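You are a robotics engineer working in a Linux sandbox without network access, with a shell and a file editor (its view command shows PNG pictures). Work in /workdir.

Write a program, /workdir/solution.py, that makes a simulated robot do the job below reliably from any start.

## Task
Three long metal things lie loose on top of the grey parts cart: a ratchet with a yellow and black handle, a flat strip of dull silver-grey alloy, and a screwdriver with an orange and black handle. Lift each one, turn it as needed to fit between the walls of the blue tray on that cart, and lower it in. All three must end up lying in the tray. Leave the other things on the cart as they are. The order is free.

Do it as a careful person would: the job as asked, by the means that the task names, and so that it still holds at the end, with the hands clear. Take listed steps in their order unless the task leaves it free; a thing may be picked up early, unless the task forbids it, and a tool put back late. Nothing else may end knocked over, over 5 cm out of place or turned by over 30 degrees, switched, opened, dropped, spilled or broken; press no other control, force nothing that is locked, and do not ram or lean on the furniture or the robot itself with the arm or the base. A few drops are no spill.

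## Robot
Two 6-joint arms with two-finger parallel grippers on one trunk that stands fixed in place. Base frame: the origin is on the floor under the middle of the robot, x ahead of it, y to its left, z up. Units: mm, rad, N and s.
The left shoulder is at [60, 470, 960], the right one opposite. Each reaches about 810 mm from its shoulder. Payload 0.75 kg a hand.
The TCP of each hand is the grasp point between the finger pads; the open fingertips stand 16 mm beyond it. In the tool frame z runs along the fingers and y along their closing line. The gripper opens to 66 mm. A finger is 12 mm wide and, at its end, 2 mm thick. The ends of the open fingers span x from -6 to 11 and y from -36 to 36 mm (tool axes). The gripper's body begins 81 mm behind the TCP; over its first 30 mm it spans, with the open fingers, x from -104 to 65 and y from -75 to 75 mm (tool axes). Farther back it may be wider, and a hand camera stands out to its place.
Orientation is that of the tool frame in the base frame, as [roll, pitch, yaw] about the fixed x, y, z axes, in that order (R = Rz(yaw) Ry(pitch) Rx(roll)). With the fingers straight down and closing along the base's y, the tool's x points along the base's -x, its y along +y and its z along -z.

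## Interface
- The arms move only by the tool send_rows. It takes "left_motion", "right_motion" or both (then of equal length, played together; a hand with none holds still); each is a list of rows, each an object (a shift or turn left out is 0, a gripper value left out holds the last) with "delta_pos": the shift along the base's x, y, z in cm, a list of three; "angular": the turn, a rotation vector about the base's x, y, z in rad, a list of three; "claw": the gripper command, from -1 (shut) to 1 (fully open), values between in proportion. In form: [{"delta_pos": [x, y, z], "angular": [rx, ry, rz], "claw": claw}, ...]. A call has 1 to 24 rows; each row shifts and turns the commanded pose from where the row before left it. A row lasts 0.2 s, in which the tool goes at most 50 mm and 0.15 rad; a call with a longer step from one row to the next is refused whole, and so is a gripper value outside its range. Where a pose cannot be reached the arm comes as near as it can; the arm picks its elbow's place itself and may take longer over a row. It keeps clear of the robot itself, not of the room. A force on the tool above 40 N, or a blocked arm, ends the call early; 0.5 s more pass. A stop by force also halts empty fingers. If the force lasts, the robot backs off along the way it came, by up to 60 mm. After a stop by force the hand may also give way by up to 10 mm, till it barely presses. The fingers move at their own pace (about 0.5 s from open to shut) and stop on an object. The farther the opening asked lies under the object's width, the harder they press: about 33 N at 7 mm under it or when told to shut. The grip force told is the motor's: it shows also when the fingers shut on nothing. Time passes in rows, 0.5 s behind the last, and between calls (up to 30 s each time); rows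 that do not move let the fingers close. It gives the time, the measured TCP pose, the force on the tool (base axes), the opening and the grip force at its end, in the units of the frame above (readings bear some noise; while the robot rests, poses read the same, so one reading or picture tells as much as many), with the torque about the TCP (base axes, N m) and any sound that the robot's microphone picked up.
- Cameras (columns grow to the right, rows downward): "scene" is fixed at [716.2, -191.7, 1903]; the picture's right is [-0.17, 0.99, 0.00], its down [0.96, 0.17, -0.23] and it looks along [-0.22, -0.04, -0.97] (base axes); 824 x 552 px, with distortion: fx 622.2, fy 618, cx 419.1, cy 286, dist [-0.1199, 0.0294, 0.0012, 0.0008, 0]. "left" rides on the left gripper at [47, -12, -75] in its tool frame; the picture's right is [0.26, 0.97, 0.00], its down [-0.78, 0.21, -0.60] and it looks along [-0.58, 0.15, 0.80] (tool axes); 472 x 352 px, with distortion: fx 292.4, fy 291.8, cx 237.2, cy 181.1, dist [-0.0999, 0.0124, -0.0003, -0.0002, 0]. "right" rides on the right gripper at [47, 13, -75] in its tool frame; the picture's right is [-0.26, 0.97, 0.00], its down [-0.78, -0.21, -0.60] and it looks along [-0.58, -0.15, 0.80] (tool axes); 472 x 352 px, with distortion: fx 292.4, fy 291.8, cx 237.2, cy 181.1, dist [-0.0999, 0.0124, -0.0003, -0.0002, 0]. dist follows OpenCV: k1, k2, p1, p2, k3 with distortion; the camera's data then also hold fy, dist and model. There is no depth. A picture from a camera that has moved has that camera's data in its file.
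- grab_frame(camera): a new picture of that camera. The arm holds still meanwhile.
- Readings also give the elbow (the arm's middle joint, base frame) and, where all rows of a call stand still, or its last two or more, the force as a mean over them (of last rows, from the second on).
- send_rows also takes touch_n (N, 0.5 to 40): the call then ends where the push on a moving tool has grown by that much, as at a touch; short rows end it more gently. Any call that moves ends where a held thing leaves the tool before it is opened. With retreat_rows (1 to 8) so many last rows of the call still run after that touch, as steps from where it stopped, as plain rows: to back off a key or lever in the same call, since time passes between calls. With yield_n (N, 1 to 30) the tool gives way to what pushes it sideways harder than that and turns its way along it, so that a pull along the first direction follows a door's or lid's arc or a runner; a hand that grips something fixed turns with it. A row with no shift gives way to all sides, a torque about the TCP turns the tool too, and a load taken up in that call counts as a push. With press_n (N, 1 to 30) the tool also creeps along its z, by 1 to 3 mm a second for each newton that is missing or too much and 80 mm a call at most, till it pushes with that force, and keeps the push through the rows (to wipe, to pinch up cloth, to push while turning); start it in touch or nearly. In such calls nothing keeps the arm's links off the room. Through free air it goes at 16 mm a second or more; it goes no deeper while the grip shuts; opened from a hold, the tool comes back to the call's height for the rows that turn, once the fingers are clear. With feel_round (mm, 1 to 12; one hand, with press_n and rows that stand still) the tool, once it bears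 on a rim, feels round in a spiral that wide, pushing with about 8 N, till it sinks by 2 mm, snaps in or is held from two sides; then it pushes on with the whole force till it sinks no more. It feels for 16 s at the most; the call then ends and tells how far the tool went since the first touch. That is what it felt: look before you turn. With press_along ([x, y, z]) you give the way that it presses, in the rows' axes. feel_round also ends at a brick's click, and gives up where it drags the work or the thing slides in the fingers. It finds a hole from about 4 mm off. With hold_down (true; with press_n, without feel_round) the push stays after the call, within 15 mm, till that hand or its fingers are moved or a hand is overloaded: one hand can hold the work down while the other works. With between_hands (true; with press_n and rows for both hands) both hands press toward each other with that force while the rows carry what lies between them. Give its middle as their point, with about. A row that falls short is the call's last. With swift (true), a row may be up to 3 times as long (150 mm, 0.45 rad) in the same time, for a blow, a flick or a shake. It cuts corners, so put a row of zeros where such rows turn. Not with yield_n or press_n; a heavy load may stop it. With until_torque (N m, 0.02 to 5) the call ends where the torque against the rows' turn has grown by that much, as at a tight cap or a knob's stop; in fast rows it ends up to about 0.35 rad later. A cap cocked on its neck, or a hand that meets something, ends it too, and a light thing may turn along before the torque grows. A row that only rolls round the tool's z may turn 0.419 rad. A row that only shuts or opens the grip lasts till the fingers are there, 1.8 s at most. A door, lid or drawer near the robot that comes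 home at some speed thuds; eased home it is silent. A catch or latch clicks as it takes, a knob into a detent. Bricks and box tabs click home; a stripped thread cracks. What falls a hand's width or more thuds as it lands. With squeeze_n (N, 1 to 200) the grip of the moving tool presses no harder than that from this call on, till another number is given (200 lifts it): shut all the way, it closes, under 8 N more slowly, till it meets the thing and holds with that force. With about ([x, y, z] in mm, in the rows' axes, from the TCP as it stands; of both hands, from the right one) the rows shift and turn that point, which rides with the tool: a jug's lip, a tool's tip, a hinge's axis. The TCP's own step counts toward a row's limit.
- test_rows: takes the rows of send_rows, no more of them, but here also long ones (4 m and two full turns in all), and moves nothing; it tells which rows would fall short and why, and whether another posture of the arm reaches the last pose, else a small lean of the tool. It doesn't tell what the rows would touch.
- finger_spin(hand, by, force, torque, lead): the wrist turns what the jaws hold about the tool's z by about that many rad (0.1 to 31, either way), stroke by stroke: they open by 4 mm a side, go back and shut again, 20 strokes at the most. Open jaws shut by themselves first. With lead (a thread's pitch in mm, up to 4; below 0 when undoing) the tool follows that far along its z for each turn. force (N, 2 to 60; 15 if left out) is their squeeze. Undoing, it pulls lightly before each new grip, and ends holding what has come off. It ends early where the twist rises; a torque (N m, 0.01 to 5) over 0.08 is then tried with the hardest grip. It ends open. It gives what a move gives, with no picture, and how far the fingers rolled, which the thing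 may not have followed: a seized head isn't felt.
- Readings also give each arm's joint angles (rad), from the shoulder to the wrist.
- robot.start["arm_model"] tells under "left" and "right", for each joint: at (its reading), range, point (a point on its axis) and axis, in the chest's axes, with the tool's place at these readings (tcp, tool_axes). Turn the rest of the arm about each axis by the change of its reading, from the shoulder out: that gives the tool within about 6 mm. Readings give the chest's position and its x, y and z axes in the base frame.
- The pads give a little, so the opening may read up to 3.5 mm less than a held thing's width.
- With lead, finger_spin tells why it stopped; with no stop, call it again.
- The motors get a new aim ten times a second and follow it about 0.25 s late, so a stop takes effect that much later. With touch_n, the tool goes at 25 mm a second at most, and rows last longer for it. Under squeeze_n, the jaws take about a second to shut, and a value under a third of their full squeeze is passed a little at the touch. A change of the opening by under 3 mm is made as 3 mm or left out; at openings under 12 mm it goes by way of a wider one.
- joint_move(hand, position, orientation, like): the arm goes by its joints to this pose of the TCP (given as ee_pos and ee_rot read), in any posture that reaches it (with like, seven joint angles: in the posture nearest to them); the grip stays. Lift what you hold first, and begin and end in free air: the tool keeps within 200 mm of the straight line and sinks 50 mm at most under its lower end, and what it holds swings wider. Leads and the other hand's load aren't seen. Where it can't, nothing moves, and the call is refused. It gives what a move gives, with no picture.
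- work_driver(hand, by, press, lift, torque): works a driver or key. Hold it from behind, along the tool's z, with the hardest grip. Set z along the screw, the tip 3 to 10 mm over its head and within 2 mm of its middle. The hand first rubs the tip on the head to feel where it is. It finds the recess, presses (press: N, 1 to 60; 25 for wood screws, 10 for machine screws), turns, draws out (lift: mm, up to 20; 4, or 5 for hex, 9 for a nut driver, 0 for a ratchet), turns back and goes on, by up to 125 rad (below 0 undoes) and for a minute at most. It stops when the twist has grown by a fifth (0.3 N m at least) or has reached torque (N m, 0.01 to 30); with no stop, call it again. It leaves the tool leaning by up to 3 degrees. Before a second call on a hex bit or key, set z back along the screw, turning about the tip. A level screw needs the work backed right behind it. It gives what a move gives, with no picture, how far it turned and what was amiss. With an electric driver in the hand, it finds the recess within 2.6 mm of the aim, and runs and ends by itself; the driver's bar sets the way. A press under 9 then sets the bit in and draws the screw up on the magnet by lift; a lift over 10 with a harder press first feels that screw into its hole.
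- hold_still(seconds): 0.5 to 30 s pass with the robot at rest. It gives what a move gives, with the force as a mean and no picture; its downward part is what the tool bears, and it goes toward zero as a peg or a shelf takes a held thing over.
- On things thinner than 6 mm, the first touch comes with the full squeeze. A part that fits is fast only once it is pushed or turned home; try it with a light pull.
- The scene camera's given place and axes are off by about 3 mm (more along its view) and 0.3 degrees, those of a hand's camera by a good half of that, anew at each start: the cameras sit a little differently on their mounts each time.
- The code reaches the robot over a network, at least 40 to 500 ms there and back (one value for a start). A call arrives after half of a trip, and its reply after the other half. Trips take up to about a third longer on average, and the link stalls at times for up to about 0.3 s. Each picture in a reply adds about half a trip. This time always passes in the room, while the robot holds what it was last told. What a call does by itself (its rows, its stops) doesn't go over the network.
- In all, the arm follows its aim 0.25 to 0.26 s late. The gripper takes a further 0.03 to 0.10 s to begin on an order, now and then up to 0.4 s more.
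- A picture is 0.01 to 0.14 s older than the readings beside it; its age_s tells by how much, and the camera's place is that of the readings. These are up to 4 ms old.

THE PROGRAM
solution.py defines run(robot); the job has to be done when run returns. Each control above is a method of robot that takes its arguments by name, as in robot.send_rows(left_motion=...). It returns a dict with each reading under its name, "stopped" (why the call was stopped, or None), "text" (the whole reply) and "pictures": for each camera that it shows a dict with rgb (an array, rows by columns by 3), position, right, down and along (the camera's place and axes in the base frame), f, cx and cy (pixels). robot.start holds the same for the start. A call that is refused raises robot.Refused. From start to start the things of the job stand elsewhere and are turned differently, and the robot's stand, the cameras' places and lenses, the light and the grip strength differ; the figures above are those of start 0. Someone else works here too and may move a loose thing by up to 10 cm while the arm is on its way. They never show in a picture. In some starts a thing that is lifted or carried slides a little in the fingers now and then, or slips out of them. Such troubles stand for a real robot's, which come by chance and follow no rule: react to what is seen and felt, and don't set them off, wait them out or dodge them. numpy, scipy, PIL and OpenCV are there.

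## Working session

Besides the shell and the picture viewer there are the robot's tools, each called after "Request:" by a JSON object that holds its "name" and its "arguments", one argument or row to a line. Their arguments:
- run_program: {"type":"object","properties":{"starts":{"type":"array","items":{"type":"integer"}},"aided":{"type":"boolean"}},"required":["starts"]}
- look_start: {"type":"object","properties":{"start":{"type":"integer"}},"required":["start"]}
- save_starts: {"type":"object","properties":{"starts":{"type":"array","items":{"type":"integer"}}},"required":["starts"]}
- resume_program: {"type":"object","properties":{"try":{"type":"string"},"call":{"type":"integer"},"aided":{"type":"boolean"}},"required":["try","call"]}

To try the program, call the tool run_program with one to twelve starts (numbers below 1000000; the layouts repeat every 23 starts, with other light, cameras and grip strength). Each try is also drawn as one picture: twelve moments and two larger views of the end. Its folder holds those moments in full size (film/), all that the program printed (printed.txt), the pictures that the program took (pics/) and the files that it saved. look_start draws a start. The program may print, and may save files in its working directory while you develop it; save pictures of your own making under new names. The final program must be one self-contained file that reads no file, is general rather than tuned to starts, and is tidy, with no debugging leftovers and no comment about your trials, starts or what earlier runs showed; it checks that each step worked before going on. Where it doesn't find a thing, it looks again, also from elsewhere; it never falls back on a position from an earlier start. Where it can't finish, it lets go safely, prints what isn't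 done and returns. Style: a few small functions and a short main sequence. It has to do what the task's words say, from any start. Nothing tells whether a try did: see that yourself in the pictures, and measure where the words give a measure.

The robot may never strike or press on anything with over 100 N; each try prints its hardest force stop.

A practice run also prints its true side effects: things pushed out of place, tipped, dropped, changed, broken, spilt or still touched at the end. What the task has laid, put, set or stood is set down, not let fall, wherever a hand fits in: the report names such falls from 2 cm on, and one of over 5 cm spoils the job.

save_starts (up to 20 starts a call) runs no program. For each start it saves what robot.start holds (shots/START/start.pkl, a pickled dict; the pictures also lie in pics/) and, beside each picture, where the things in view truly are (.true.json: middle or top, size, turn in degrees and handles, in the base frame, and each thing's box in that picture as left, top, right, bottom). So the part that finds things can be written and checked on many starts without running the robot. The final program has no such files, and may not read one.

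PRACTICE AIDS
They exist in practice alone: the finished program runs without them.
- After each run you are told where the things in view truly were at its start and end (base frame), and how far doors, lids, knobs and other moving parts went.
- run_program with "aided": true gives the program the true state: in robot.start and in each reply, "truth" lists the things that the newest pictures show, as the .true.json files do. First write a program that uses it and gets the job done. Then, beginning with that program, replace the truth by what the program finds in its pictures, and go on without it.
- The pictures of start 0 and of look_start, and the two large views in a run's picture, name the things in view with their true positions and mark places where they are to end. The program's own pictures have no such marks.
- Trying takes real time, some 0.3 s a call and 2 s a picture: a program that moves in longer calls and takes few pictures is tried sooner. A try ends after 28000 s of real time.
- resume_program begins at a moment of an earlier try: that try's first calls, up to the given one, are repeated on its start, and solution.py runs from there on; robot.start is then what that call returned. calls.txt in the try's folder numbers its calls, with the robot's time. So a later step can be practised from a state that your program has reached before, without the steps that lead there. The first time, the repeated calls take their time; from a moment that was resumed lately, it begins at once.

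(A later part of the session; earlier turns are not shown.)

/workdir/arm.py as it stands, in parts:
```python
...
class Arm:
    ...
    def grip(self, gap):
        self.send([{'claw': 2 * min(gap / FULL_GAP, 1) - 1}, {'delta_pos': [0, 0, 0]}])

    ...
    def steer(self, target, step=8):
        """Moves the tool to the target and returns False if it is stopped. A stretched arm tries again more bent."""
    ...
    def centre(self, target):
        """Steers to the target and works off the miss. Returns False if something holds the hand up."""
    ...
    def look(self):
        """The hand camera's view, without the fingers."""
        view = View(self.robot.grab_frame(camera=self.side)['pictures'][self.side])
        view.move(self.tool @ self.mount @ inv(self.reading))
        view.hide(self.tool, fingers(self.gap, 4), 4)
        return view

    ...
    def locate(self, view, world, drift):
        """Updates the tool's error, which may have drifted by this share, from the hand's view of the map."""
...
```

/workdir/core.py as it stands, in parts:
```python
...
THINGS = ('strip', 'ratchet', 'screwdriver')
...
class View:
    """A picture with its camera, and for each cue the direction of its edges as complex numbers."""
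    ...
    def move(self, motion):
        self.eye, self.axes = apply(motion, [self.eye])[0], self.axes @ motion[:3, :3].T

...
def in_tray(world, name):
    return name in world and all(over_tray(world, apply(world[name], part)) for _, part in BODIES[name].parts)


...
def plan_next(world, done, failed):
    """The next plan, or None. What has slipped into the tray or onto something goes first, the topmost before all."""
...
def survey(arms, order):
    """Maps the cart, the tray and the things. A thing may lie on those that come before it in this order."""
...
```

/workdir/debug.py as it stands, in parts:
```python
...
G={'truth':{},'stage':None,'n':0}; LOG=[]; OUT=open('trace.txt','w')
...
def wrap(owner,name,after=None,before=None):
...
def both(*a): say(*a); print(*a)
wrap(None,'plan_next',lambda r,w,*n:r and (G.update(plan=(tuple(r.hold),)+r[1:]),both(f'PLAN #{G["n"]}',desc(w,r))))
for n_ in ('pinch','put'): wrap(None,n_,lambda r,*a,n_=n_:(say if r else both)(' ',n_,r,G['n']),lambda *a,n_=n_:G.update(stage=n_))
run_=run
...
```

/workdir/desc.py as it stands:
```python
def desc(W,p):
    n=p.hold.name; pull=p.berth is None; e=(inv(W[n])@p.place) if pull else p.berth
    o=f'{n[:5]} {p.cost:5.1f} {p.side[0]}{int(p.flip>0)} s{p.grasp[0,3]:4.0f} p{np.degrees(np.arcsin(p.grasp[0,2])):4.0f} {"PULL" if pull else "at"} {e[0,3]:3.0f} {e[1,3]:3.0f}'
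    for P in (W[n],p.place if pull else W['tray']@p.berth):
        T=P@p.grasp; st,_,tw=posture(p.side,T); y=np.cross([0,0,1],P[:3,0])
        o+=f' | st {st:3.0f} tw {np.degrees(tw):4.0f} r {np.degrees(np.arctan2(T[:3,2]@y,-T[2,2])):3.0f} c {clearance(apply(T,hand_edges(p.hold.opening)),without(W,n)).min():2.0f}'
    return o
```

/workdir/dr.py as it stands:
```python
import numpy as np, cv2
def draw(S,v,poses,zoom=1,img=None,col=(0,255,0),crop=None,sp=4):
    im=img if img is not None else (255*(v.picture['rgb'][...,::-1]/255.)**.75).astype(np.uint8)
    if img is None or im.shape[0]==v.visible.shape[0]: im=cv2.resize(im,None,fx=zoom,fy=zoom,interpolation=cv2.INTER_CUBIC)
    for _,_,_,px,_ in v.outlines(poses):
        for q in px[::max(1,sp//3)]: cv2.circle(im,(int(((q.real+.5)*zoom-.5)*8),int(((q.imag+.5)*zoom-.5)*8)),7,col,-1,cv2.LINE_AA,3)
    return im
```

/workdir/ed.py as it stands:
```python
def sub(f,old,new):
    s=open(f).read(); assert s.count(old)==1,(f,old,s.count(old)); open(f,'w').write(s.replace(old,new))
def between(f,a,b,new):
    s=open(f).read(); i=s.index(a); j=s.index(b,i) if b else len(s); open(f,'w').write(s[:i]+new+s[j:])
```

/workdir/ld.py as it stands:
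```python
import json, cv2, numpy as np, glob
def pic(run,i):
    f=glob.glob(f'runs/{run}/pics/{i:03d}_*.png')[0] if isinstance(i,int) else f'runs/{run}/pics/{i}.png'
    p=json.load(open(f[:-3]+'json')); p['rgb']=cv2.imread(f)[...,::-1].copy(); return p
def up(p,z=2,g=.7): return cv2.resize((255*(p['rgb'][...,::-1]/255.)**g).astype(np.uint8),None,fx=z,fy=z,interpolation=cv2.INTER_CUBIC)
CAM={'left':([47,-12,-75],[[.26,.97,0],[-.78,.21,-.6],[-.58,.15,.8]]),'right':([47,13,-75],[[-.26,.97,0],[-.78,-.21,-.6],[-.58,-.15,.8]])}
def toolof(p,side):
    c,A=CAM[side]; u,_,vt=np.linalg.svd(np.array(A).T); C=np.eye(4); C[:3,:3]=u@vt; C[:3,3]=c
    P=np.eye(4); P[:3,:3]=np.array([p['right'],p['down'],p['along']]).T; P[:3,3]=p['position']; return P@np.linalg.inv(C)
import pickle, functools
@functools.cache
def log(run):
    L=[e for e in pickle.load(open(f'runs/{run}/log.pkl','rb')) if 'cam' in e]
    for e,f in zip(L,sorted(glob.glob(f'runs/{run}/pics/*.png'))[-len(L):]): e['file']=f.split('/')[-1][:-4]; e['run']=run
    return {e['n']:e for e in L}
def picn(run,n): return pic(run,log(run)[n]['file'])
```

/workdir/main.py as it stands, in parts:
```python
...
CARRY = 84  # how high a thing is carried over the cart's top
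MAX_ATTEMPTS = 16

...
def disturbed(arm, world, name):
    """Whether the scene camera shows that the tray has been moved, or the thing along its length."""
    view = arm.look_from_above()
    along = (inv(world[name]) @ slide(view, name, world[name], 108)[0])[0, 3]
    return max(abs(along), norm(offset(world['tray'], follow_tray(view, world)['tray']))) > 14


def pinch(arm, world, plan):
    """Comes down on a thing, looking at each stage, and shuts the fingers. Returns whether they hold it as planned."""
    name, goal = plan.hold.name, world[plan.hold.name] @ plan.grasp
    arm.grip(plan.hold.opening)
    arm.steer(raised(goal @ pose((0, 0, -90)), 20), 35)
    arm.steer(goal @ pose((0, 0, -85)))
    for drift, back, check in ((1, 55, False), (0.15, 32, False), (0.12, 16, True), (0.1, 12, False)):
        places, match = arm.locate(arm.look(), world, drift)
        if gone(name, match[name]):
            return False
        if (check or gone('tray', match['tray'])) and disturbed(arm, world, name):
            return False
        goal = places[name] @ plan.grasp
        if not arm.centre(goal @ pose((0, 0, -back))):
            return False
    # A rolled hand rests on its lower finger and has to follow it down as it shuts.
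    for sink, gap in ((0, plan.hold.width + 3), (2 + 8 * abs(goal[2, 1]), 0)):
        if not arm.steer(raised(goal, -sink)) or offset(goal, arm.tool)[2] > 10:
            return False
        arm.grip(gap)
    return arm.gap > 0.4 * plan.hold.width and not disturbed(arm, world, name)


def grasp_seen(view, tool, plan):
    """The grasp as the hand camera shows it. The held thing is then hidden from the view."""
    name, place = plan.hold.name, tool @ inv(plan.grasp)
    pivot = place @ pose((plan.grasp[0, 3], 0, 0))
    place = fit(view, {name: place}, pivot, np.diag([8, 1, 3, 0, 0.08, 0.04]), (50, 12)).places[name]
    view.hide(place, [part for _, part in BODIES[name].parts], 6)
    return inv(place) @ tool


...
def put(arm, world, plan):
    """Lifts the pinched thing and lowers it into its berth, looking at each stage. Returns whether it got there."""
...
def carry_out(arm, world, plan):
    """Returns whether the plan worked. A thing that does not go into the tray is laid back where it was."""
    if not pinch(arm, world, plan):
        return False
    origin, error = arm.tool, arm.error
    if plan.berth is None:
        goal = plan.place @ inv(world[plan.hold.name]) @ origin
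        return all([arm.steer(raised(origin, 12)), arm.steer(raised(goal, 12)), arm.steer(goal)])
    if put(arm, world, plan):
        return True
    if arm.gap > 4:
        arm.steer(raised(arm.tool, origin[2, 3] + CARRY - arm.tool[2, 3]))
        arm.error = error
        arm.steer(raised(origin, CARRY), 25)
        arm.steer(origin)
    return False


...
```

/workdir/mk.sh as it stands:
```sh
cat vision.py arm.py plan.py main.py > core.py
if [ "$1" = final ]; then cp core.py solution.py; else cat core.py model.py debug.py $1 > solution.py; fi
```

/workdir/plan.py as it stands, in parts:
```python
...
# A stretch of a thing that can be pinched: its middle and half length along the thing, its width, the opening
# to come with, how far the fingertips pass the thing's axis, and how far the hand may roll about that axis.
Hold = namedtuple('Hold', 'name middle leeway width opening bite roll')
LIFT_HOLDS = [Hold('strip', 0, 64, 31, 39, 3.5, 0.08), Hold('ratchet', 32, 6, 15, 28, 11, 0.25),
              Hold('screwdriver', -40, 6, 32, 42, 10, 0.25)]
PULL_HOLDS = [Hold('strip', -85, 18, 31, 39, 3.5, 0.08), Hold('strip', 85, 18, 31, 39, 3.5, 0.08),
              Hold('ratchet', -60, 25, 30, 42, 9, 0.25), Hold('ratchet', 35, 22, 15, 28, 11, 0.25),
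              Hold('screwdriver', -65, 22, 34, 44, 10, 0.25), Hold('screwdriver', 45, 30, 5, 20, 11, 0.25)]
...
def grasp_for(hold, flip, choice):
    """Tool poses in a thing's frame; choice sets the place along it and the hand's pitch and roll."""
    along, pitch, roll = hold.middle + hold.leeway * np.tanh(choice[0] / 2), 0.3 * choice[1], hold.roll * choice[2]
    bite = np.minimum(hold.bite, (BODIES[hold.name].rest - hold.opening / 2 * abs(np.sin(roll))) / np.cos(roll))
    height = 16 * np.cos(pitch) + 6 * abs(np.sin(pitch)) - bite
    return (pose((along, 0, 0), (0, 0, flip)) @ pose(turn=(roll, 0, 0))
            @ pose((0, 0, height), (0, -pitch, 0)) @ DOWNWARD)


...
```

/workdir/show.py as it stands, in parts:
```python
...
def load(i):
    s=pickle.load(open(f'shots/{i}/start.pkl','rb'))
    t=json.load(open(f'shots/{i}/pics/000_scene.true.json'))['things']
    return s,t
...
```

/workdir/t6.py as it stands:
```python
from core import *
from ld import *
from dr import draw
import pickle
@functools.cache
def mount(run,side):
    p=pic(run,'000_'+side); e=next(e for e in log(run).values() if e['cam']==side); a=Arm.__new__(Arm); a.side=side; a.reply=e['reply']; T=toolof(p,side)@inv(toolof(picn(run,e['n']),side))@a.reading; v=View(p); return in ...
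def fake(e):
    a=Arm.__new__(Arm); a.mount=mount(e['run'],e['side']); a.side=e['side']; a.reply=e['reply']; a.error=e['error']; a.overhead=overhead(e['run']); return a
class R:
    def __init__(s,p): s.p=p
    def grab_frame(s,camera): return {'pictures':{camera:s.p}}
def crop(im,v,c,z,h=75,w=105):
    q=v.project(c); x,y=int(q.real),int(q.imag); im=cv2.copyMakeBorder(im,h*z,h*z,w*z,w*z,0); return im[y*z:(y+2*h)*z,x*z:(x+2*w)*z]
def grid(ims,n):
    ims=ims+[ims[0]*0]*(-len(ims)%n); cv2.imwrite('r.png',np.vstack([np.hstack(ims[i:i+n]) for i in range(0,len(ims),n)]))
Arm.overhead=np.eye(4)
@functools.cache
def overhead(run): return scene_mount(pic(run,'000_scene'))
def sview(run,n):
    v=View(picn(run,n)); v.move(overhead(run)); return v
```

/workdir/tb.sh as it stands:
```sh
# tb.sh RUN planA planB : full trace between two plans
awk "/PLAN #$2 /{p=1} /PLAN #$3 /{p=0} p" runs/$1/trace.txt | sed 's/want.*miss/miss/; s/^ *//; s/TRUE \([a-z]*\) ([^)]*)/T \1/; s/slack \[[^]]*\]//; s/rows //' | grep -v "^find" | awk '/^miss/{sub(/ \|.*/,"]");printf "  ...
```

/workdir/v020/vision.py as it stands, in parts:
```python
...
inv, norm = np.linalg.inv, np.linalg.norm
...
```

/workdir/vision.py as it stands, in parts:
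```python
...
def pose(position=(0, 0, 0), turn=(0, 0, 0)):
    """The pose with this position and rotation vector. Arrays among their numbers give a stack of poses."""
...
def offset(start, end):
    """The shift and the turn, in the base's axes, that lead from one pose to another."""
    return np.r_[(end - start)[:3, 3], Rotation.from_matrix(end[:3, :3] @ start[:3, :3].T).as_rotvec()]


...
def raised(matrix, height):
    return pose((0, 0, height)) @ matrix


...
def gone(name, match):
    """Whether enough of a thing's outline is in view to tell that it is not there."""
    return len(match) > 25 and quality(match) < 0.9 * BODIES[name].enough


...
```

```bash
cd /workdir && export OMP_NUM_THREADS=1; python - <<'E'
from ed import *
sub('main.py',"""    arm.steer(raised(goal @ pose((0, 0, -90)), 20), 35)
    arm.steer(goal @ pose((0, 0, -85)))
""","""    if not (arm.steer(raised(goal @ pose((0, 0, -90)), 20), 35) and arm.steer(goal @ pose((0, 0, -85)))):
        return False
""")
E
sh mk.sh final; python -c "import solution"; mkdir -p v026; cp vision.py arm.py plan.py main.py solution.py v026/; md5sum solution.py
```

```text
eaffb58e80deae5f6f959c073c89e8c4  solution.py
```

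Request:
{"name": "run_program", "arguments": {
  "starts": [79,80]
}}

```text
start 79: the program ran to its end; ended at 711 s after 393 calls; force stops 0; side effects: trolley tray was pushed out of place; picture: runs/026_start79/film.png
truly, at the start (base frame, mm): ratchet middle [651.0, -60.0, 804.0], turned -135.0 degrees; parts tray middle [538.0, 52.0, 811.0], turned -45.0 degrees; dull alloy trim strip middle [689.0, 149.0, 795.0], turned -45.0 degrees; cross screwdriver middle [443.0, -100.0, 803.0], turned -45.0 degrees; shampoo bottle middle [745.0, -349.0, 885.0], turned -135.0 degrees
truly, at the end (base frame, mm): ratchet middle [485.0, 2.0, 808.0], turned -128.0 degrees; parts tray middle [496.0, -8.0, 811.0], turned -38.0 degrees; dull alloy trim strip middle [596.0, 99.0, 795.0], turned -38.0 degrees; cross screwdriver middle [528.0, -27.0, 807.0], turned 50.0 degrees
Not done: the strip was not laid down in the tray.

start 80: the program ran to its end; ended at 235 s after 141 calls; force stops 0; side effects: none; picture: runs/026_start80/film.png
truly, at the start (base frame, mm): ratchet middle [622.0, -78.0, 804.0], turned -138.0 degrees; parts tray middle [516.0, 42.0, 811.0], turned -48.0 degrees; dull alloy trim strip middle [673.0, 128.0, 795.0], turned -48.0 degrees; cross screwdriver middle [412.0, -104.0, 803.0], turned -48.0 degrees
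truly, at the end (base frame, mm): ratchet middle [544.0, 4.0, 808.0], turned -139.0 degrees; parts tray middle [514.0, 45.0, 811.0], turned -49.0 degrees; dull alloy trim strip middle [514.0, 42.0, 799.0], turned 39.0 degrees; cross screwdriver middle [485.0, 69.0, 807.0], turned 36.0 degrees; shampoo bottle middle [697.0, -373.0, 885.0], turned -138.0 degrees
```

View /workdir/runs/026_start79/film.png

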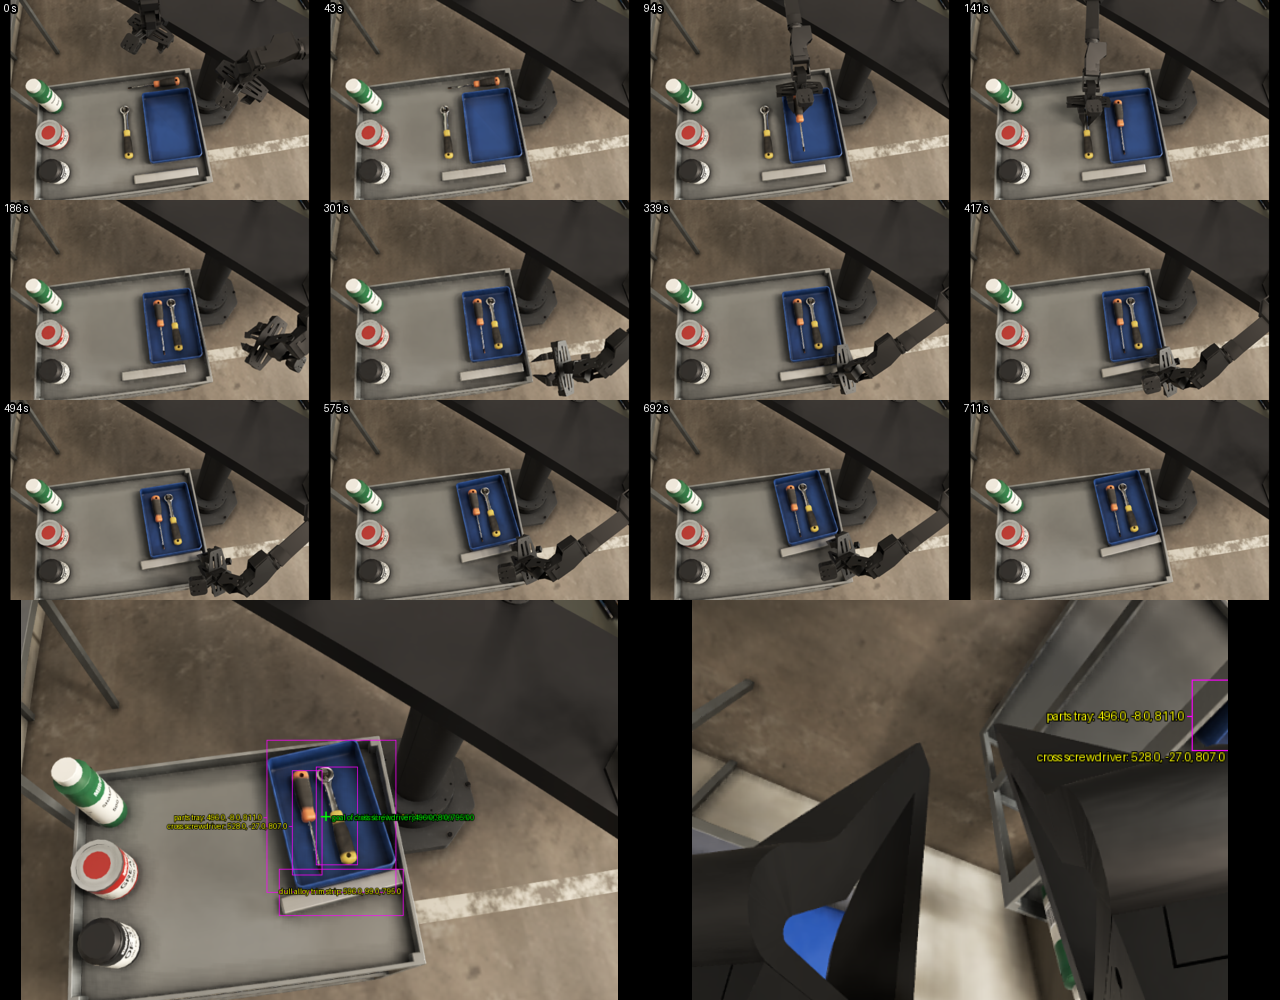

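```bash
cd /workdir; ls runs/026_start79; head -c 900 runs/026_start79/calls.txt; ls runs/026_start79/pics/*.png | wc -l
```

```text
calls.txt
film
film.png
pics
printed.txt
solution.py
1 4.8 s send_rows
2 7.3 s send_rows
3 7.4 s grab_frame
4 14.6 s send_rows
5 19.8 s send_rows
6 21.3 s send_rows
7 21.4 s grab_frame
8 24.2 s send_rows
9 25.1 s send_rows
10 25.2 s grab_frame
11 27.3 s send_rows
12 30.3 s send_rows
13 34.6 s send_rows
14 34.8 s grab_frame
15 42.9 s send_rows
16 48.3 s send_rows
17 49.2 s send_rows
18 51.1 s send_rows
19 51.2 s grab_frame
20 55.4 s send_rows
21 55.6 s grab_frame
22 57.9 s send_rows
23 58.0 s grab_frame
24 58.6 s grab_frame
25 61.7 s send_rows
26 61.8 s grab_frame
27 63.3 s send_rows
28 64.6 s send_rows
29 65.9 s send_rows
30 66.7 s send_rows
31 68.0 s send_rows
32 68.1 s grab_frame
33 74.2 s send_rows
34 75.2 s send_rows
35 76.1 s send_rows
36 76.3 s grab_frame
37 82.6 s send_rows
38 83.9 s send_rows
39 84.0 s grab_frame
40 84.4 s grab_frame
41 88.0 s send_rows
42 88.8 s send_rows
43 90.0 s send_rows
44 90.2 s grab_frame
45 90.4 s grab_fra117
```

```bash
cd /workdir && export OMP_NUM_THREADS=1; cat desc.py; cat sv.py; python - <<'E'
import glob,json
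F=sorted(glob.glob('runs/026_start79/pics/*.png'))[3:]
C=[l.split() for l in open('runs/026_start79/calls.txt') if 'grab' in l]
print(len(F),len(C)); print(' '.join(f"{c[0]}{f.split('_')[-1][0]}" for c,f in zip(C,F)))
print(json.load(open(F[5][:-3]+'json')))
E
```

```text
def desc(W,p):
    n=p.hold.name; pull=p.berth is None; e=(inv(W[n])@p.place) if pull else p.berth
    o=f'{n[:5]} {p.cost:5.1f} {p.side[0]}{int(p.flip>0)} s{p.grasp[0,3]:4.0f} p{np.degrees(np.arcsin(p.grasp[0,2])):4.0f} {"PULL" if pull else "at"} {e[0,3]:3.0f} {e[1,3]:3.0f}'
    for P in (W[n],p.place if pull else W['tray']@p.berth):
        T=P@p.grasp; st,_,tw=posture(p.side,T); y=np.cross([0,0,1],P[:3,0])
        o+=f' | st {st:3.0f} tw {np.degrees(tw):4.0f} r {np.degrees(np.arctan2(T[:3,2]@y,-T[2,2])):3.0f} c {clearance(apply(T,hand_edges(p.hold.opening)),without(W,n)).min():2.0f}'
    return o
"""sv.py RUN n last: survey + plan on a logged frame"""
import sys,time; from t6 import *
import core
exec(open('desc.py').read()); np.set_printoptions(precision=1,suppress=True)
run,n,last=sys.argv[1:4]; n=int(n); core.lookouts=lambda a:[View(picn(run,n))]
t=time.time(); W=survey({},sorted(THINGS,key=lambda k:k==last)); print(time.time()-t)
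for k,p in W.items(): print(k,p[:3,3],round(np.degrees(np.arcsin(p[2,0]))),log(run)[n]['truth'].get(k))
t=time.time(); print(desc(W,plan_next(W,set(sys.argv[4:]),[])),time.time()-t)
114 114
3s 7l 10l 14s 19r 21r 23r 24s 26r 32s 36s 39r 40s 44r 45s 47r 48s 56s 60r 62r 65r 66s 69r 75s 79s 81r 82s 85r 86s 88r 89s 96s 101l 104l 106l 107s 109l 118s 122l 124l 126l 127s 129l 137s 142l 145l 147l 148s 150l 156s 165s 170l 172l 176l 177s 180l 186s 192s 196l 199l 201l 202s 206l 207s 216s 220l 223l 225l 226s 228l 229s 238s 242l 244l 247l 248s 250l 260s 264l 268l 271l 272s 274l 283s 288l 290l 292l 293s 296l 306s 310l 312l 314l 315s 317l 326s 330l 333l 335l 336s 339l 348s 352l 356l 360l 361s 363l 372s 376l 379l 381l 382s 384l 393s
{'position': [342.1, 7.7, 902.4], 'right': [0.8368, 0.5124, 0.1931], 'down': [0.0921, -0.4794, 0.8728], 'along': [0.5398, -0.7125, -0.4483], 'f': 292.4, 'cx': 237.2, 'cy': 181.1, 'fy': 291.8, 'dist': [-0.0999, 0.0124, -0.0003, -0.0002, 0], 'model': 'radial', 'age_s': 0.047}
```

```bash
cd /workdir && export OMP_NUM_THREADS=1; cat > rp.py <<'E'
"""rp.py RUN n n ..: survey + plan on frames of an unlogged run"""
import sys,warnings; warnings.simplefilter('ignore')
from t6 import *
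import core
exec(open('desc.py').read()); np.set_printoptions(precision=0,suppress=True)
def frames(run):
    F=sorted(glob.glob(f'runs/{run}/pics/*.png'))[3:]; C=[int(l.split()[0]) for l in open(f'runs/{run}/calls.txt') if 'grab' in l]
    return {c:f.split('/')[-1][:-4] for c,f in zip(C,F)}
def world_at(run,n):
    v=View(pic(run,frames(run)[n])); v.move(overhead(run)); core.lookouts=lambda a:[v]; return survey({},list(THINGS))
if __name__=='__main__':
  run=sys.argv[1]; T0=None
  for n in map(int,sys.argv[2:]):
    W=world_at(run,n); T0=W['tray']@pose(turn=(0,0,-np.pi/2)) if T0 is None else T0
    f=lambda k:(lambda p:f'{k[:3]} {p[0,3]:.0f} {p[1,3]:.0f} {(np.degrees(np.arctan2(p[1,0],p[0,0]))+45)%90-45:.0f}')(inv(T0)@W[k])
    p=plan_next(W,{k for k in THINGS if in_tray(W,k)},[]); print(n,f('cart'),f('tray'),f('strip'),'|',p and ' '.join(desc(W,p).split()),flush=True)
E
python rp.py 026_start79 3 14 96 118 137 165 192 216 238 260 283 306 326 348 372 393
```

```text
3 car 190 0 0 tra 0 0 0 str 40 175 -0 | strip 40.1 l1 s 56 p -26 at 2 6 | st 568 tw -29 r -0 c 0 | st 562 tw 119 r 20 c 7
14 car 190 0 0 tra 0 0 0 str 81 159 -0 | screw 34.2 r0 s -42 p 28 at -3 -39 | st 547 tw -112 r -1 c -0 | st 567 tw -7 r -8 c 8
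96 car 190 0 0 tra -2 2 -0 str 81 159 -0 | strip 163.7 l0 s 97 p -29 PULL 63 -12 | st 572 tw 145 r 14 c -3 | st 522 tw 133 r 14 c -4
118 car 190 0 0 tra -1 -4 0 str 86 160 -0 | strip 128.3 l0 s 90 p -32 PULL 69 -7 | st 570 tw 143 r 11 c 1 | st 512 tw 129 r 11 c -1
137 car 190 0 0 tra -1 -4 0 str 89 159 -0 | strip 140.1 l0 s 84 p -35 PULL 76 -6 | st 570 tw 141 r 12 c 0 | st 506 tw 124 r 12 c -2
165 car 190 0 0 tra -2 -5 0 str 20 166 1 | strip 80.3 l1 s 57 p -20 at 2 49 | st 570 tw -28 r 6 c 2 | st 570 tw 106 r 5 c -2
192 car 190 0 0 tra -2 -5 0 str 15 162 1 | strip 74.8 l1 s 56 p -22 at 4 48 | st 567 tw -32 r 11 c 3 | st 570 tw 105 r 5 c -1
216 car 190 0 0 tra -2 -5 0 str 13 149 4 | strip 134.0 l1 s 37 p -28 at 14 43 | st 569 tw -34 r 24 c -2 | st 566 tw 108 r 7 c -1
238 car 190 0 0 tra -0 -11 1 str 13 137 2 | strip 166.5 l1 s 54 p -23 at 8 47 | st 571 tw -34 r 27 c -3 | st 566 tw 113 r 9 c -2
260 car 190 0 0 tra 1 -21 2 str 12 126 2 | strip 165.7 l1 s 52 p -22 at 1 42 | st 569 tw -33 r 26 c -3 | st 571 tw 111 r 9 c -1
283 car 190 0 0 tra 3 -33 4 str 9 115 4 | strip 171.4 l1 s 58 p -19 at -7 39 | st 566 tw -31 r 29 c -0 | st 573 tw 115 r 12 c -3
306 car 190 0 0 tra 7 -52 6 str 10 96 6 | strip 145.7 l1 s 55 p -17 at 1 44 | st 567 tw -27 r 30 c -1 | st 572 tw 118 r 14 c -1
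326 car 190 0 0 tra 11 -68 7 str 12 80 7 | strip 168.5 l1 s 48 p -17 at 9 13 | st 566 tw -25 r 31 c -0 | st 565 tw 129 r 27 c 4
348 car 190 0 0 tra 12 -72 7 str 9 75 7 | strip 138.2 l1 s 52 p -14 at 6 42 | st 569 tw -24 r 32 c 0 | st 571 tw 116 r 14 c -1
372 car 190 0 0 tra 12 -72 7 str 9 75 7 | strip 158.7 l1 s 46 p -20 at 2 11 | st 557 tw -29 r 34 c 1 | st 569 tw 131 r 27 c 6
393 car 190 0 0 tra 13 -73 7 str 10 74 7 | strip 161.1 l1 s 54 p -12 at 3 42 | st 572 tw -22 r 28 c -1 | st 569 tw 115 r 14 c -2
```

```bash
cd /workdir && cat > res.py <<'E'

# ---- lab only: resumed tries
MAX_ATTEMPTS=6
wrap(None,'plan_next',None,lambda w,d,f:G.get('plan') or d.update(k for k in THINGS if in_tray(w,k)))
E
sh mk.sh res.py
```

```text
(no output)
```

Request:
{"name": "resume_program", "arguments": {
  "try": "026_start79",
  "call": 95,
  "aided": true
}}

```text
start 79: the program ran to its end; ended at 420 s after 143 calls; force stops 0; side effects: trolley tray was pushed out of place; picture: runs/027_start79/film.png
truly, at the start (base frame, mm): ratchet middle [651.0, -60.0, 804.0], turned -135.0 degrees; parts tray middle [538.0, 52.0, 811.0], turned -45.0 degrees; dull alloy trim strip middle [689.0, 149.0, 795.0], turned -45.0 degrees; cross screwdriver middle [443.0, -100.0, 803.0], turned -45.0 degrees; shampoo bottle middle [745.0, -349.0, 885.0], turned -135.0 degrees
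truly, at the end (base frame, mm): ratchet middle [478.0, 7.0, 808.0], turned -132.0 degrees; parts tray middle [487.0, -4.0, 811.0], turned -42.0 degrees; dull alloy trim strip middle [654.0, 49.0, 795.0], turned -40.0 degrees; cross screwdriver middle [519.0, -24.0, 807.0], turned 47.0 degrees
PLAN #1 strip 157.4 l0 s  96 p -31 PULL  63  -9 | st 570 tw  143 r  15 c -2 | st 519 tw  130 r  15 c -3
  pinch False 20
PLAN #25 strip 246.1 l1 s  86 p -36 PULL  55 -16 | st 573 tw  -40 r  29 c -4 | st 532 tw  -52 r  29 c -7
  pinch False 45
PLAN #49 strip 296.7 l1 s  96 p -30 PULL  58 -22 | st 572 tw  -36 r  24 c -6 | st 531 tw  -48 r  24 c -8
  pinch False 68
PLAN #72 strip 301.4 l1 s  76 p -34 PULL  63 -24 | st 574 tw  -36 r  30 c -2 | st 528 tw  -50 r  30 c -6
  pinch False 90
PLAN #94 strip 285.0 l1 s  91 p -26 PULL  66 -18 | st 575 tw  -30 r  24 c -5 | st 522 tw  -43 r  24 c -7
  pinch False 112
PLAN #116 strip 230.0 l1 s  88 p -29 PULL  44 -23 | st 569 tw  -33 r  33 c  1 | st 537 tw  -42 r  33 c  3
  pinch False 135
Not done: the strip was not laid down in the tray.
```

```bash
cd /workdir && sh tb.sh 027_start79 1 25 | tail -22;  sh tb.sh 027_start79 49 72 | tail -16; sh tb.sh 027_start79 116 999 | tail -16; export OMP_NUM_THREADS=1; python vw.py 027_start79 $(grep -B8 "pinch False" runs/027_start79/trace.txt | grep -o "locate #[0-9]*" | tr -dc '0-9\n' | head -0) 2>/dev/null; grep -o "locate #[0-9]*" runs/027_start79/trace.txt | tr '\n' ' '
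```

```text
#8 l 2 z 67.9 F [-26.8 7. 0.5] gap 39.1 st 555 miss [0.3 1.2 0.7]
locate #9 err [3.0 3.2 10.5 | 0.2 -1.2 -1.4] car 0.76/88 tra 0.69/143 str 0.82/107 rat 0.55/63 scr 0.68/31
#10 l 4 z 47.8 F [-23.4 8.2 3.4] gap 39.1 st 559 miss [-0.7 1.3 -0.2]
#11 l 1 z 48.0 F [-25.6 7.7 2.8] gap 39.1 st 561 miss [0.6 -0.7 -0.0]
locate #12 err [3.1 3.3 9.2 | 0.0 -1.2 -1.4] car 0.79/97 tra 0.70/150 str 0.86/124 rat 0.64/48 scr 0.39/17
slide #13 strip -0.3
#14 l 3 z 33.8 F [-24.4 9.7 4.1] gap 39.1 st 564 miss [-0.8 0.4 -0.3]
locate #15 err [2.7 3.3 8.4 | -0.1 -1.2 -1.3] car 0.84/33 tra 0.70/151 str 0.86/139 rat 0.63/34 scr 0.22/7
#16 l 2 z 31.1 F [-27.7 9.9 2.5] gap 39.1 st 568 miss [1.1 -0.9 -0.5]
#17 l 2 z 29.2 F [-26.1 10.4 7.9] gap 38.6 st 570 miss [1.4 3.2 7.6]
#18 l 2 z 28.4 F [-26.7 10.6 6.7] gap 33.8 st 572 
#19 l 2 z 27.8 F [ 8.3 -0.1 14.1] gap 34.0 st 571 miss [3.8 -0.2 10.3]
#20 l 2 z 32.7 F [ 5.5 1. 14. ] gap 0.0 st 571 
pinch False 20
#21 l 2 z 31.2 F [-10.4 5.1 14.5] gap 8.5 st 571 
#22 l 13 z 105.8 F [13.9 -4.9 -6.3] gap 8.1 st 556 miss [-7.0 -1.6 -22.5]
#23 l 24 z 248.6 F [13.2 -4.2 3.5] gap 8.1 st 411 
#24 l 7 z 295.2 F [11.2 -3.8 6.3] gap 8.1 st 399 miss [2.6 -2.0 23.2]
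T ratchet uvz [-14.1 -7.1 20. ] yaw -89.0 tilt 0 z 4.0..37.0
T tray uvz [ 0. 0. 23.] yaw -45.0 tilt 0 z 0.0..45.0
T strip uvz [ 84.1 150.6 7. ] yaw 2.0 tilt 0 z 0.0..14.0
T screwdriver uvz [37.5 0.7 19. ] yaw 90.0 tilt 0 z 4.0..35.0
#61 l 4 z 36.2 F [-26.3 8.8 4.1] gap 39.1 st 569 miss [-2.1 0.1 -0.5]
#62 l 2 z 35.9 F [-28. 10.4 1.8] gap 39.1 st 572 miss [-0.0 -0.0 -0.8]
locate #63 err [0.6 2.5 6.6 | -0.6 -1.3 -1.1] car 0.72/56 tra 0.32/61 rat 0.45/60 scr 0.63/18 str 0.73/141
#64 l 1 z 33.7 F [-26.7 9.9 4.4] gap 39.1 st 574 miss [1.1 0.9 0.0]
#65 l 3 z 28.5 F [-12.8 7.5 6.8] gap 38.9 st 575 miss [3.6 2.1 4.4]
#66 l 2 z 27.4 F [-9.5 4.7 3.7] gap 33.8 st 575 
#67 l 2 z 27.4 F [-20.6 6.2 7.3] gap 33.6 st 575 miss [2.2 -0.2 8.5]
#68 l 2 z 33.1 F [-16. 6. 10.4] gap 0.0 st 576 
pinch False 68
#69 l 2 z 31.0 F [-5.3 3.9 8.8] gap 8.5 st 576 
#70 l 14 z 111.2 F [25.7 -7.9 -2.3] gap 8.1 st 564 miss [-5.7 -3.3 -14.3]
#71 l 21 z 291.0 F [11.3 -5. 6. ] gap 8.1 st 399 miss [1.6 -0.2 19.0]
T ratchet uvz [-13.6 -11.8 20. ] yaw -90.0 tilt 0 z 4.0..37.0
T tray uvz [ 0. 0. 23.] yaw -44.0 tilt 0 z 0.0..45.0
T strip uvz [ 83.2 149.9 7. ] yaw 2.0 tilt 0 z 0.0..14.0
T screwdriver uvz [36.8 3.6 19. ] yaw 90.0 tilt 0 z 4.0..35.0
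locate #128 err [0.4 2.1 5.1 | -1.2 -1.2 -0.4] car 0.72/69 tra 0.58/87 rat 0.35/32 scr 0.17/9 str 0.77/157
#129 l 1 z 34.1 F [-27.4 10.5 3.6] gap 39.1 st 571 miss [2.0 0.3 -0.3]
#130 l 1 z 31.5 F [30.3 -9.9 -7.3] gap 39.1 st 570 miss [-1.7 -1.3 -2.9]
#131 l 1 z 40.4 F [-6.7 1.4 -6.7] gap 39.1 st 572 miss [1.9 -0.4 6.0]
#132 l 4 z 28.9 F [0.7 0.6 4.2] gap 39.1 st 571 miss [-0.2 0.8 3.2]
#133 l 2 z 27.1 F [-2. 2.2 3.5] gap 34.0 st 571 
#134 l 2 z 26.9 F [-23.1 8.5 9.6] gap 33.6 st 572 miss [-0.0 0.6 7.6]
#135 l 2 z 17.5 F [-21.2 9.9 4.3] gap 0.0 st 573 
pinch False 135
#136 l 2 z 19.7 F [ 5.3 -1.8 0.6] gap 7.8 st 573 
#137 l 14 z 104.0 F [13.3 -5. -5.2] gap 8.1 st 562 miss [-0.2 -3.4 -6.6]
#138 l 22 z 291.9 F [11.1 -3.9 6.8] gap 8.1 st 400 miss [3.2 -2.8 19.9]
T ratchet uvz [-12.6 -17.2 20. ] yaw -89.0 tilt 0 z 4.0..37.0
T tray uvz [-0. 0. 23.] yaw -42.0 tilt 0 z 0.0..45.0
T strip uvz [ 88.6 151.1 7. ] yaw 2.0 tilt 0 z 0.0..14.0
T screwdriver uvz [37.2 6.5 19. ] yaw 89.0 tilt 0 z 4.0..35.0
locate #6 locate #9 locate #12 locate #15 locate #30 locate #34 locate #37 locate #40 locate #54 locate #56 locate #59 locate #63 locate #77 locate #79 locate #81 locate #84 locate #98 locate #101 locate #104 locate #107 locate #121 locate #123 locate #125 locate #128 
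```

```bash
cd /workdir && export OMP_NUM_THREADS=1; python - <<'E'
from ed import *
sub('plan.py',"""[Hold('strip', -85, 18, 31, 39, 3.5, 0.08), Hold('strip', 85, 18, 31, 39, 3.5, 0.08),
""","""[Hold('strip', 0, 100, 0, 0, -7, 0.2),
""")
sub('plan.py',"about that axis.\n","about that axis.\n# A hold of no width is a light press of the shut fingers on the thing's top.\n")
sub('plan.py',"""    along, pitch, roll = hold.middle + hold.leeway * np.tanh(choice[0] / 2), 0.3 * choice[1], hold.roll * choice[2]
""","""    along = hold.middle + hold.leeway * np.tanh(choice[0] / 2)
    pitch, roll = 0.3 * choice[1], hold.roll * np.tanh(choice[2] / 3)
""")
s=open('plan.py').read().replace("3.5, 0.08)","3.5, 0.17)").replace(", 0.25)",", 0.8)").replace("-7, 0.2)","-7, 0.6)"); open('plan.py','w').write(s)
between('main.py',"def pinch(","def grasp_seen(",'''def descend(arm, world, plan):
    """Comes down to just above a thing, looking at each stage. Returns the tool's pose at the thing, or None."""
    name, goal = plan.hold.name, world[plan.hold.name] @ plan.grasp
    arm.grip(plan.hold.opening)
    if not (arm.steer(raised(goal @ pose((0, 0, -90)), 20), 35) and arm.steer(goal @ pose((0, 0, -85)))):
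        return None
    for drift, back, check in ((1, 55, False), (0.15, 32, False), (0.12, 16, True), (0.1, 12, False)):
        places, match = arm.locate(arm.look(), world, drift)
        if gone(name, match[name]):
            return None
        if (check or gone('tray', match['tray'])) and disturbed(arm, world, name):
            return None
        goal = places[name] @ plan.grasp
        if not arm.centre(goal @ pose((0, 0, -back))):
            return None
    return goal


def pinch(arm, hold, goal):
    """Shuts the fingers in stages, so that a miss shoves nothing aside. Returns whether they hold the thing."""
    # A rolled hand rests on its lower finger and has to follow it down as it shuts.
    for sink, gap in ((0, hold.width + 3), (2 + 8 * abs(goal[2, 1]), max(hold.width - 9, 0))):
        if not arm.steer(raised(goal, -sink)) or offset(goal, arm.tool)[2] > 10:
            return False
        arm.grip(gap)
    if arm.gap < gap + 2:
        return False
    arm.grip(0)
    return arm.gap > 0.4 * hold.width


def pull(arm, start, motion, height):
    """Draws a thing over the cart's top, with the tool this far above its place at the thing."""
    return all([arm.steer(raised(start, height)) and arm.steer(raised(motion @ start, height)), arm.steer(motion @ start)])


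''')
between('main.py',"    if not pinch(arm, world, plan):","    if put(arm, world, plan):",'''    name, goal = plan.hold.name, descend(arm, world, plan)
    if goal is None or plan.hold.width and not pinch(arm, plan.hold, goal) or disturbed(arm, world, name):
        return False
    origin, error = arm.tool, arm.error
    if plan.berth is None:
        return pull(arm, goal, plan.place @ inv(world[name]), 12 if plan.hold.width else -PRESS)
''')
sub('main.py',"MAX_ATTEMPTS = 16","PRESS = 9   # how far below a thing's top the soft arm aims to press on it lightly\nMAX_ATTEMPTS = 16")
sub('debug.py',"for n_ in ('pinch','put'): wrap(None,n_,lambda r,*a,n_=n_:(say if r else both)(' ',n_,r,G['n']),lambda *a,n_=n_:G.update(stage=n_))",
"for n_ in ('pinch','put','pull'): wrap(None,n_,lambda r,*a,n_=n_:(say if r else both)(' ',n_,r,G['n']),lambda *a,n_=n_:G.update(stage=n_))\nwrap(None,'descend',lambda r,*a:r is None and both('  descend False',G['n']),lambda *a:G.update(stage='pinch'))\nwrap(None,'disturbed',lambda r,*a:r and both('  disturbed',G['n']))")
E
sed -i 's/MAX_ATTEMPTS=6/MAX_ATTEMPTS=3/' res.py; sh mk.sh res.py; grep -n "Hold('" plan.py; python rp.py 026_start79 3 96 165 192 216 260 393
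```

```text
9:LIFT_HOLDS = [Hold('strip', 0, 64, 31, 39, 3.5, 0.17), Hold('ratchet', 32, 6, 15, 28, 11, 0.8),
10:              Hold('screwdriver', -40, 6, 32, 42, 10, 0.8)]
11:PULL_HOLDS = [Hold('strip', 0, 100, 0, 0, -7, 0.6),
12:              Hold('ratchet', -60, 25, 30, 42, 9, 0.8), Hold('ratchet', 35, 22, 15, 28, 11, 0.8),
13:              Hold('screwdriver', -65, 22, 34, 44, 10, 0.8), Hold('screwdriver', 45, 30, 5, 20, 11, 0.8)]
3 car 190 0 0 tra 0 0 0 str 40 175 -0 | strip 39.1 l1 s 55 p -26 at 3 6 | st 569 tw -29 r 0 c 0 | st 558 tw 123 r 23 c 8
96 car 190 0 0 tra -2 2 -0 str 81 159 -0 | strip 177.0 l1 s 72 p -39 PULL 63 -18 | st 558 tw -42 r 8 c 6 | st 510 tw -59 r 8 c 8
165 car 190 0 0 tra -2 -5 0 str 20 166 1 | strip 84.7 l1 s 57 p -20 at 9 51 | st 567 tw -27 r 4 c 1 | st 570 tw 104 r 4 c -1
192 car 190 0 0 tra -2 -5 0 str 15 162 1 | strip 84.1 l1 s 48 p -26 PULL -0 -11 | st 544 tw -25 r -4 c 8 | st 547 tw -26 r -4 c 16
216 car 190 0 0 tra -2 -5 0 str 13 149 4 | strip 95.5 l1 s 55 p -24 PULL -6 -19 | st 546 tw -28 r 10 c 5 | st 558 tw -29 r 10 c 19
260 car 190 0 0 tra 1 -21 2 str 12 126 2 | strip 118.5 l1 s 54 p -24 PULL -1 -19 | st 548 tw -29 r 12 c 6 | st 555 tw -31 r 12 c 20
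393 car 190 0 0 tra 13 -73 7 str 10 74 7 | strip 127.7 l1 s 54 p -18 PULL -10 -24 | st 539 tw -15 r 11 c 6 | st 553 tw -17 r 11 c 24
```

Request:
{"name": "resume_program", "arguments": {
  "try": "026_start79",
  "call": 95,
  "aided": true
}}

```text
start 79: the program ran to its end; ended at 290 s after 71 calls; force stops 0; side effects: none; picture: runs/028_start79/film.png
truly, at the start (base frame, mm): ratchet middle [651.0, -60.0, 804.0], turned -135.0 degrees; parts tray middle [538.0, 52.0, 811.0], turned -45.0 degrees; dull alloy trim strip middle [689.0, 149.0, 795.0], turned -45.0 degrees; cross screwdriver middle [443.0, -100.0, 803.0], turned -45.0 degrees; shampoo bottle middle [745.0, -349.0, 885.0], turned -135.0 degrees
truly, at the end (base frame, mm): ratchet middle [521.0, 63.0, 808.0], turned -135.0 degrees; parts tray middle [534.0, 57.0, 811.0], turned -46.0 degrees; dull alloy trim strip middle [506.0, 95.0, 799.0], turned 45.0 degrees; cross screwdriver middle [560.0, 30.0, 807.0], turned 44.0 degrees
PLAN #1 strip 186.7 l1 s  73 p -39 PULL  43 -11 | st 559 tw  -42 r   8 c  6 | st 525 tw  -53 r   8 c 12
PLAN #24 strip  92.2 l1 s  56 p -21 at   6  49 | st 570 tw  -28 r  -1 c  0 | st 570 tw  101 r   4 c -1
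```

```bash
cd /workdir && sh tb.sh 028_start79 1 999 | sed -n '/slide/,$p' | cut -c1-105 | grep -v "^locate\|^inhand\|^scene"; grep "find #[0-9]* cart" runs/028_start79/trace.txt
```

```text
slide #13 strip -0.2
#14 l 3 z 41.7 F [-17.6 7.9 4.3] gap 0.0 st 548 miss [-1.0 -0.2 -0.1]
#16 l 2 z 36.8 F [-24.5 8.8 3.1] gap 0.0 st 552 miss [0.1 -0.4 -1.7]
slide #17 strip -0.9
#18 l 3 z 33.5 F [-21.4 9.1 10. ] gap 0.0 st 558 miss [2.8 0.6 13.3]
#19 l 16 z 34.0 F [21.2 -8.7 2.8] gap 0.0 st 526 miss [3.6 -8.2 13.8]
#20 l 3 z 33.9 F [16.2 -7.7 3.1] gap 0.0 st 524 miss [0.4 -1.4 4.7]
pull True 20
#21 l 2 z 35.0 F [ 6.9 -2.3 1.1] gap 8.1 st 524 
#22 l 15 z 100.1 F [20.1 -5.9 -5.9] gap 8.1 st 496 miss [-6.0 8.5 -28.1]
#23 l 23 z 288.4 F [ 0.3 -0.8 -10.1] gap 8.1 st 400 miss [5.6 -2.7 16.4]
T strip uvz [ 24. 171.1 7. ] yaw -1.0 tilt 0 z 0.0..14.0
PLAN #24 strip 92.2 l1 s 56 p -21 at 6 49 | st 570 tw -28 r -1 c 0 | st 570 tw 101 r 4 c -1
#25 l 2 z 289.4 F [ 1.3 0.6 -6.2] gap 39.1 st 400 
#26 l 21 z 105.1 F [-23.1 10.2 -2.2] gap 39.1 st 555 miss [-4.2 3.7 -19.8]
#27 l 3 z 98.2 F [ 7.7 -1.8 6.2] gap 39.1 st 554 miss [0.9 -0.1 -2.0]
#29 l 6 z 72.2 F [-24.3 10.6 1.3] gap 39.1 st 561 miss [-0.4 -0.7 -0.1]
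#31 l 4 z 51.2 F [-26.7 12.6 0.6] gap 39.1 st 568 miss [-2.5 -1.9 0.4]
#32 l 1 z 51.0 F [-27.7 11.1 0.3] gap 39.1 st 569 miss [0.3 0.7 0.2]
slide #34 strip -1.1
#35 l 3 z 37.0 F [-29.2 13.4 0.9] gap 39.1 st 575 miss [0.6 0.6 1.0]
slide #37 strip -0.6
#38 l 1 z 30.3 F [-27.3 12.5 3. ] gap 39.1 st 576 miss [-0.6 1.0 -1.8]
#39 l 2 z 24.0 F [-28.3 11. 4.9] gap 38.6 st 579 miss [0.0 -3.0 3.1]
#40 l 2 z 23.9 F [-15.7 7. 3.2] gap 33.8 st 578 
#41 l 2 z 21.4 F [ 28.2 -12. 8.8] gap 33.8 st 577 miss [0.3 -1.9 2.6]
#42 l 2 z 21.2 F [ 29.2 -13.3 8.6] gap 31.3 st 577 
#43 l 2 z 21.2 F [ 29. -12.9 7.8] gap 31.3 st 577 
pinch True 43
slide #44 strip -0.9
#45 l 14 z 95.9 F [ -2.8 1.9 -10.2] gap 31.3 st 581 miss [0.0 2.6 -9.3]
#46 l 3 z 105.5 F [ 34.4 -13.7 -1.1] gap 31.3 st 578 miss [-0.5 0.2 0.3]
T strip uvz [ 24. 172.5 94. ] yaw -1.0 tilt 3 z 81.0..108.0
#48 l 24 z 115.9 F [-20.8 20.5 -4.6] gap 31.3 st 566 
#49 l 10 z 118.8 F [-20.4 24.6 -4.8] gap 31.3 st 581 miss [0.6 0.3 5.0]
T strip uvz [-46. 3.5 96. ] yaw 89.0 tilt 9 z 75.0..118.0
#52 l 6 z 86.2 F [ 5. -6.5 4.1] gap 31.3 st 577 miss [-0.5 1.3 -3.1]
#53 l 1 z 90.6 F [-12.1 15.4 -6. ] gap 31.3 st 578 miss [-0.4 -1.5 1.3]
#54 l 1 z 91.2 F [ 9.3 -13.6 1.8] gap 31.3 st 578 miss [0.7 -1.1 1.9]
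T strip uvz [-48.8 7.8 73. ] yaw 90.0 tilt 8 z 54.0..92.0
#57 l 3 z 74.4 F [ 5.3 -6.3 5.3] gap 31.3 st 576 miss [-1.1 2.2 -0.2]
#58 l 1 z 74.4 F [-5.2 6.6 0.5] gap 31.3 st 578 miss [0.1 0.1 -0.2]
T strip uvz [-47.4 6.4 57. ] yaw 90.0 tilt 7 z 38.0..76.0
#61 l 6 z 41.6 F [ 3.2 -6. 4.6] gap 31.3 st 574 miss [0.8 1.7 0.1]
#62 l 1 z 41.0 F [-19.4 25.4 -0.1] gap 31.3 st 576 miss [-0.3 -0.9 -0.5]
#63 l 3 z 30.7 F [ 5.6 -5.7 5. ] gap 31.3 st 574 miss [-0.8 -0.2 4.2]
put True 63
#64 l 2 z 29.7 F [ 5. -6.5 5.8] gap 39.1 st 573 
#65 l 13 z 137.1 F [-2.4 3.3 -9.7] gap 39.1 st 584 miss [5.0 -3.2 0.1]
#66 l 20 z 285.2 F [11. -2.9 4. ] gap 39.1 st 392 miss [-3.2 -2.0 13.2]
T ratchet uvz [-17. -5.7 20. ] yaw -90.0 tilt 0 z 4.0..37.0
T tray uvz [-0. 0. 23.] yaw -46.0 tilt 0 z 0.0..45.0
T strip uvz [-46.8 6.3 11. ] yaw 91.0 tilt 0 z 4.0..18.0
T screwdriver uvz [37.5 -0.1 19. ] yaw 90.0 tilt 0 z 4.0..35.0
  find #1 cart [668.8 -79.5 788. ] 135.1 pitch 0
  find #24 cart [668.8 -79.5 788. ] 135.1 pitch 0
  find #67 cart [668.7 -79.4 788. ] 135.1 pitch 0
```

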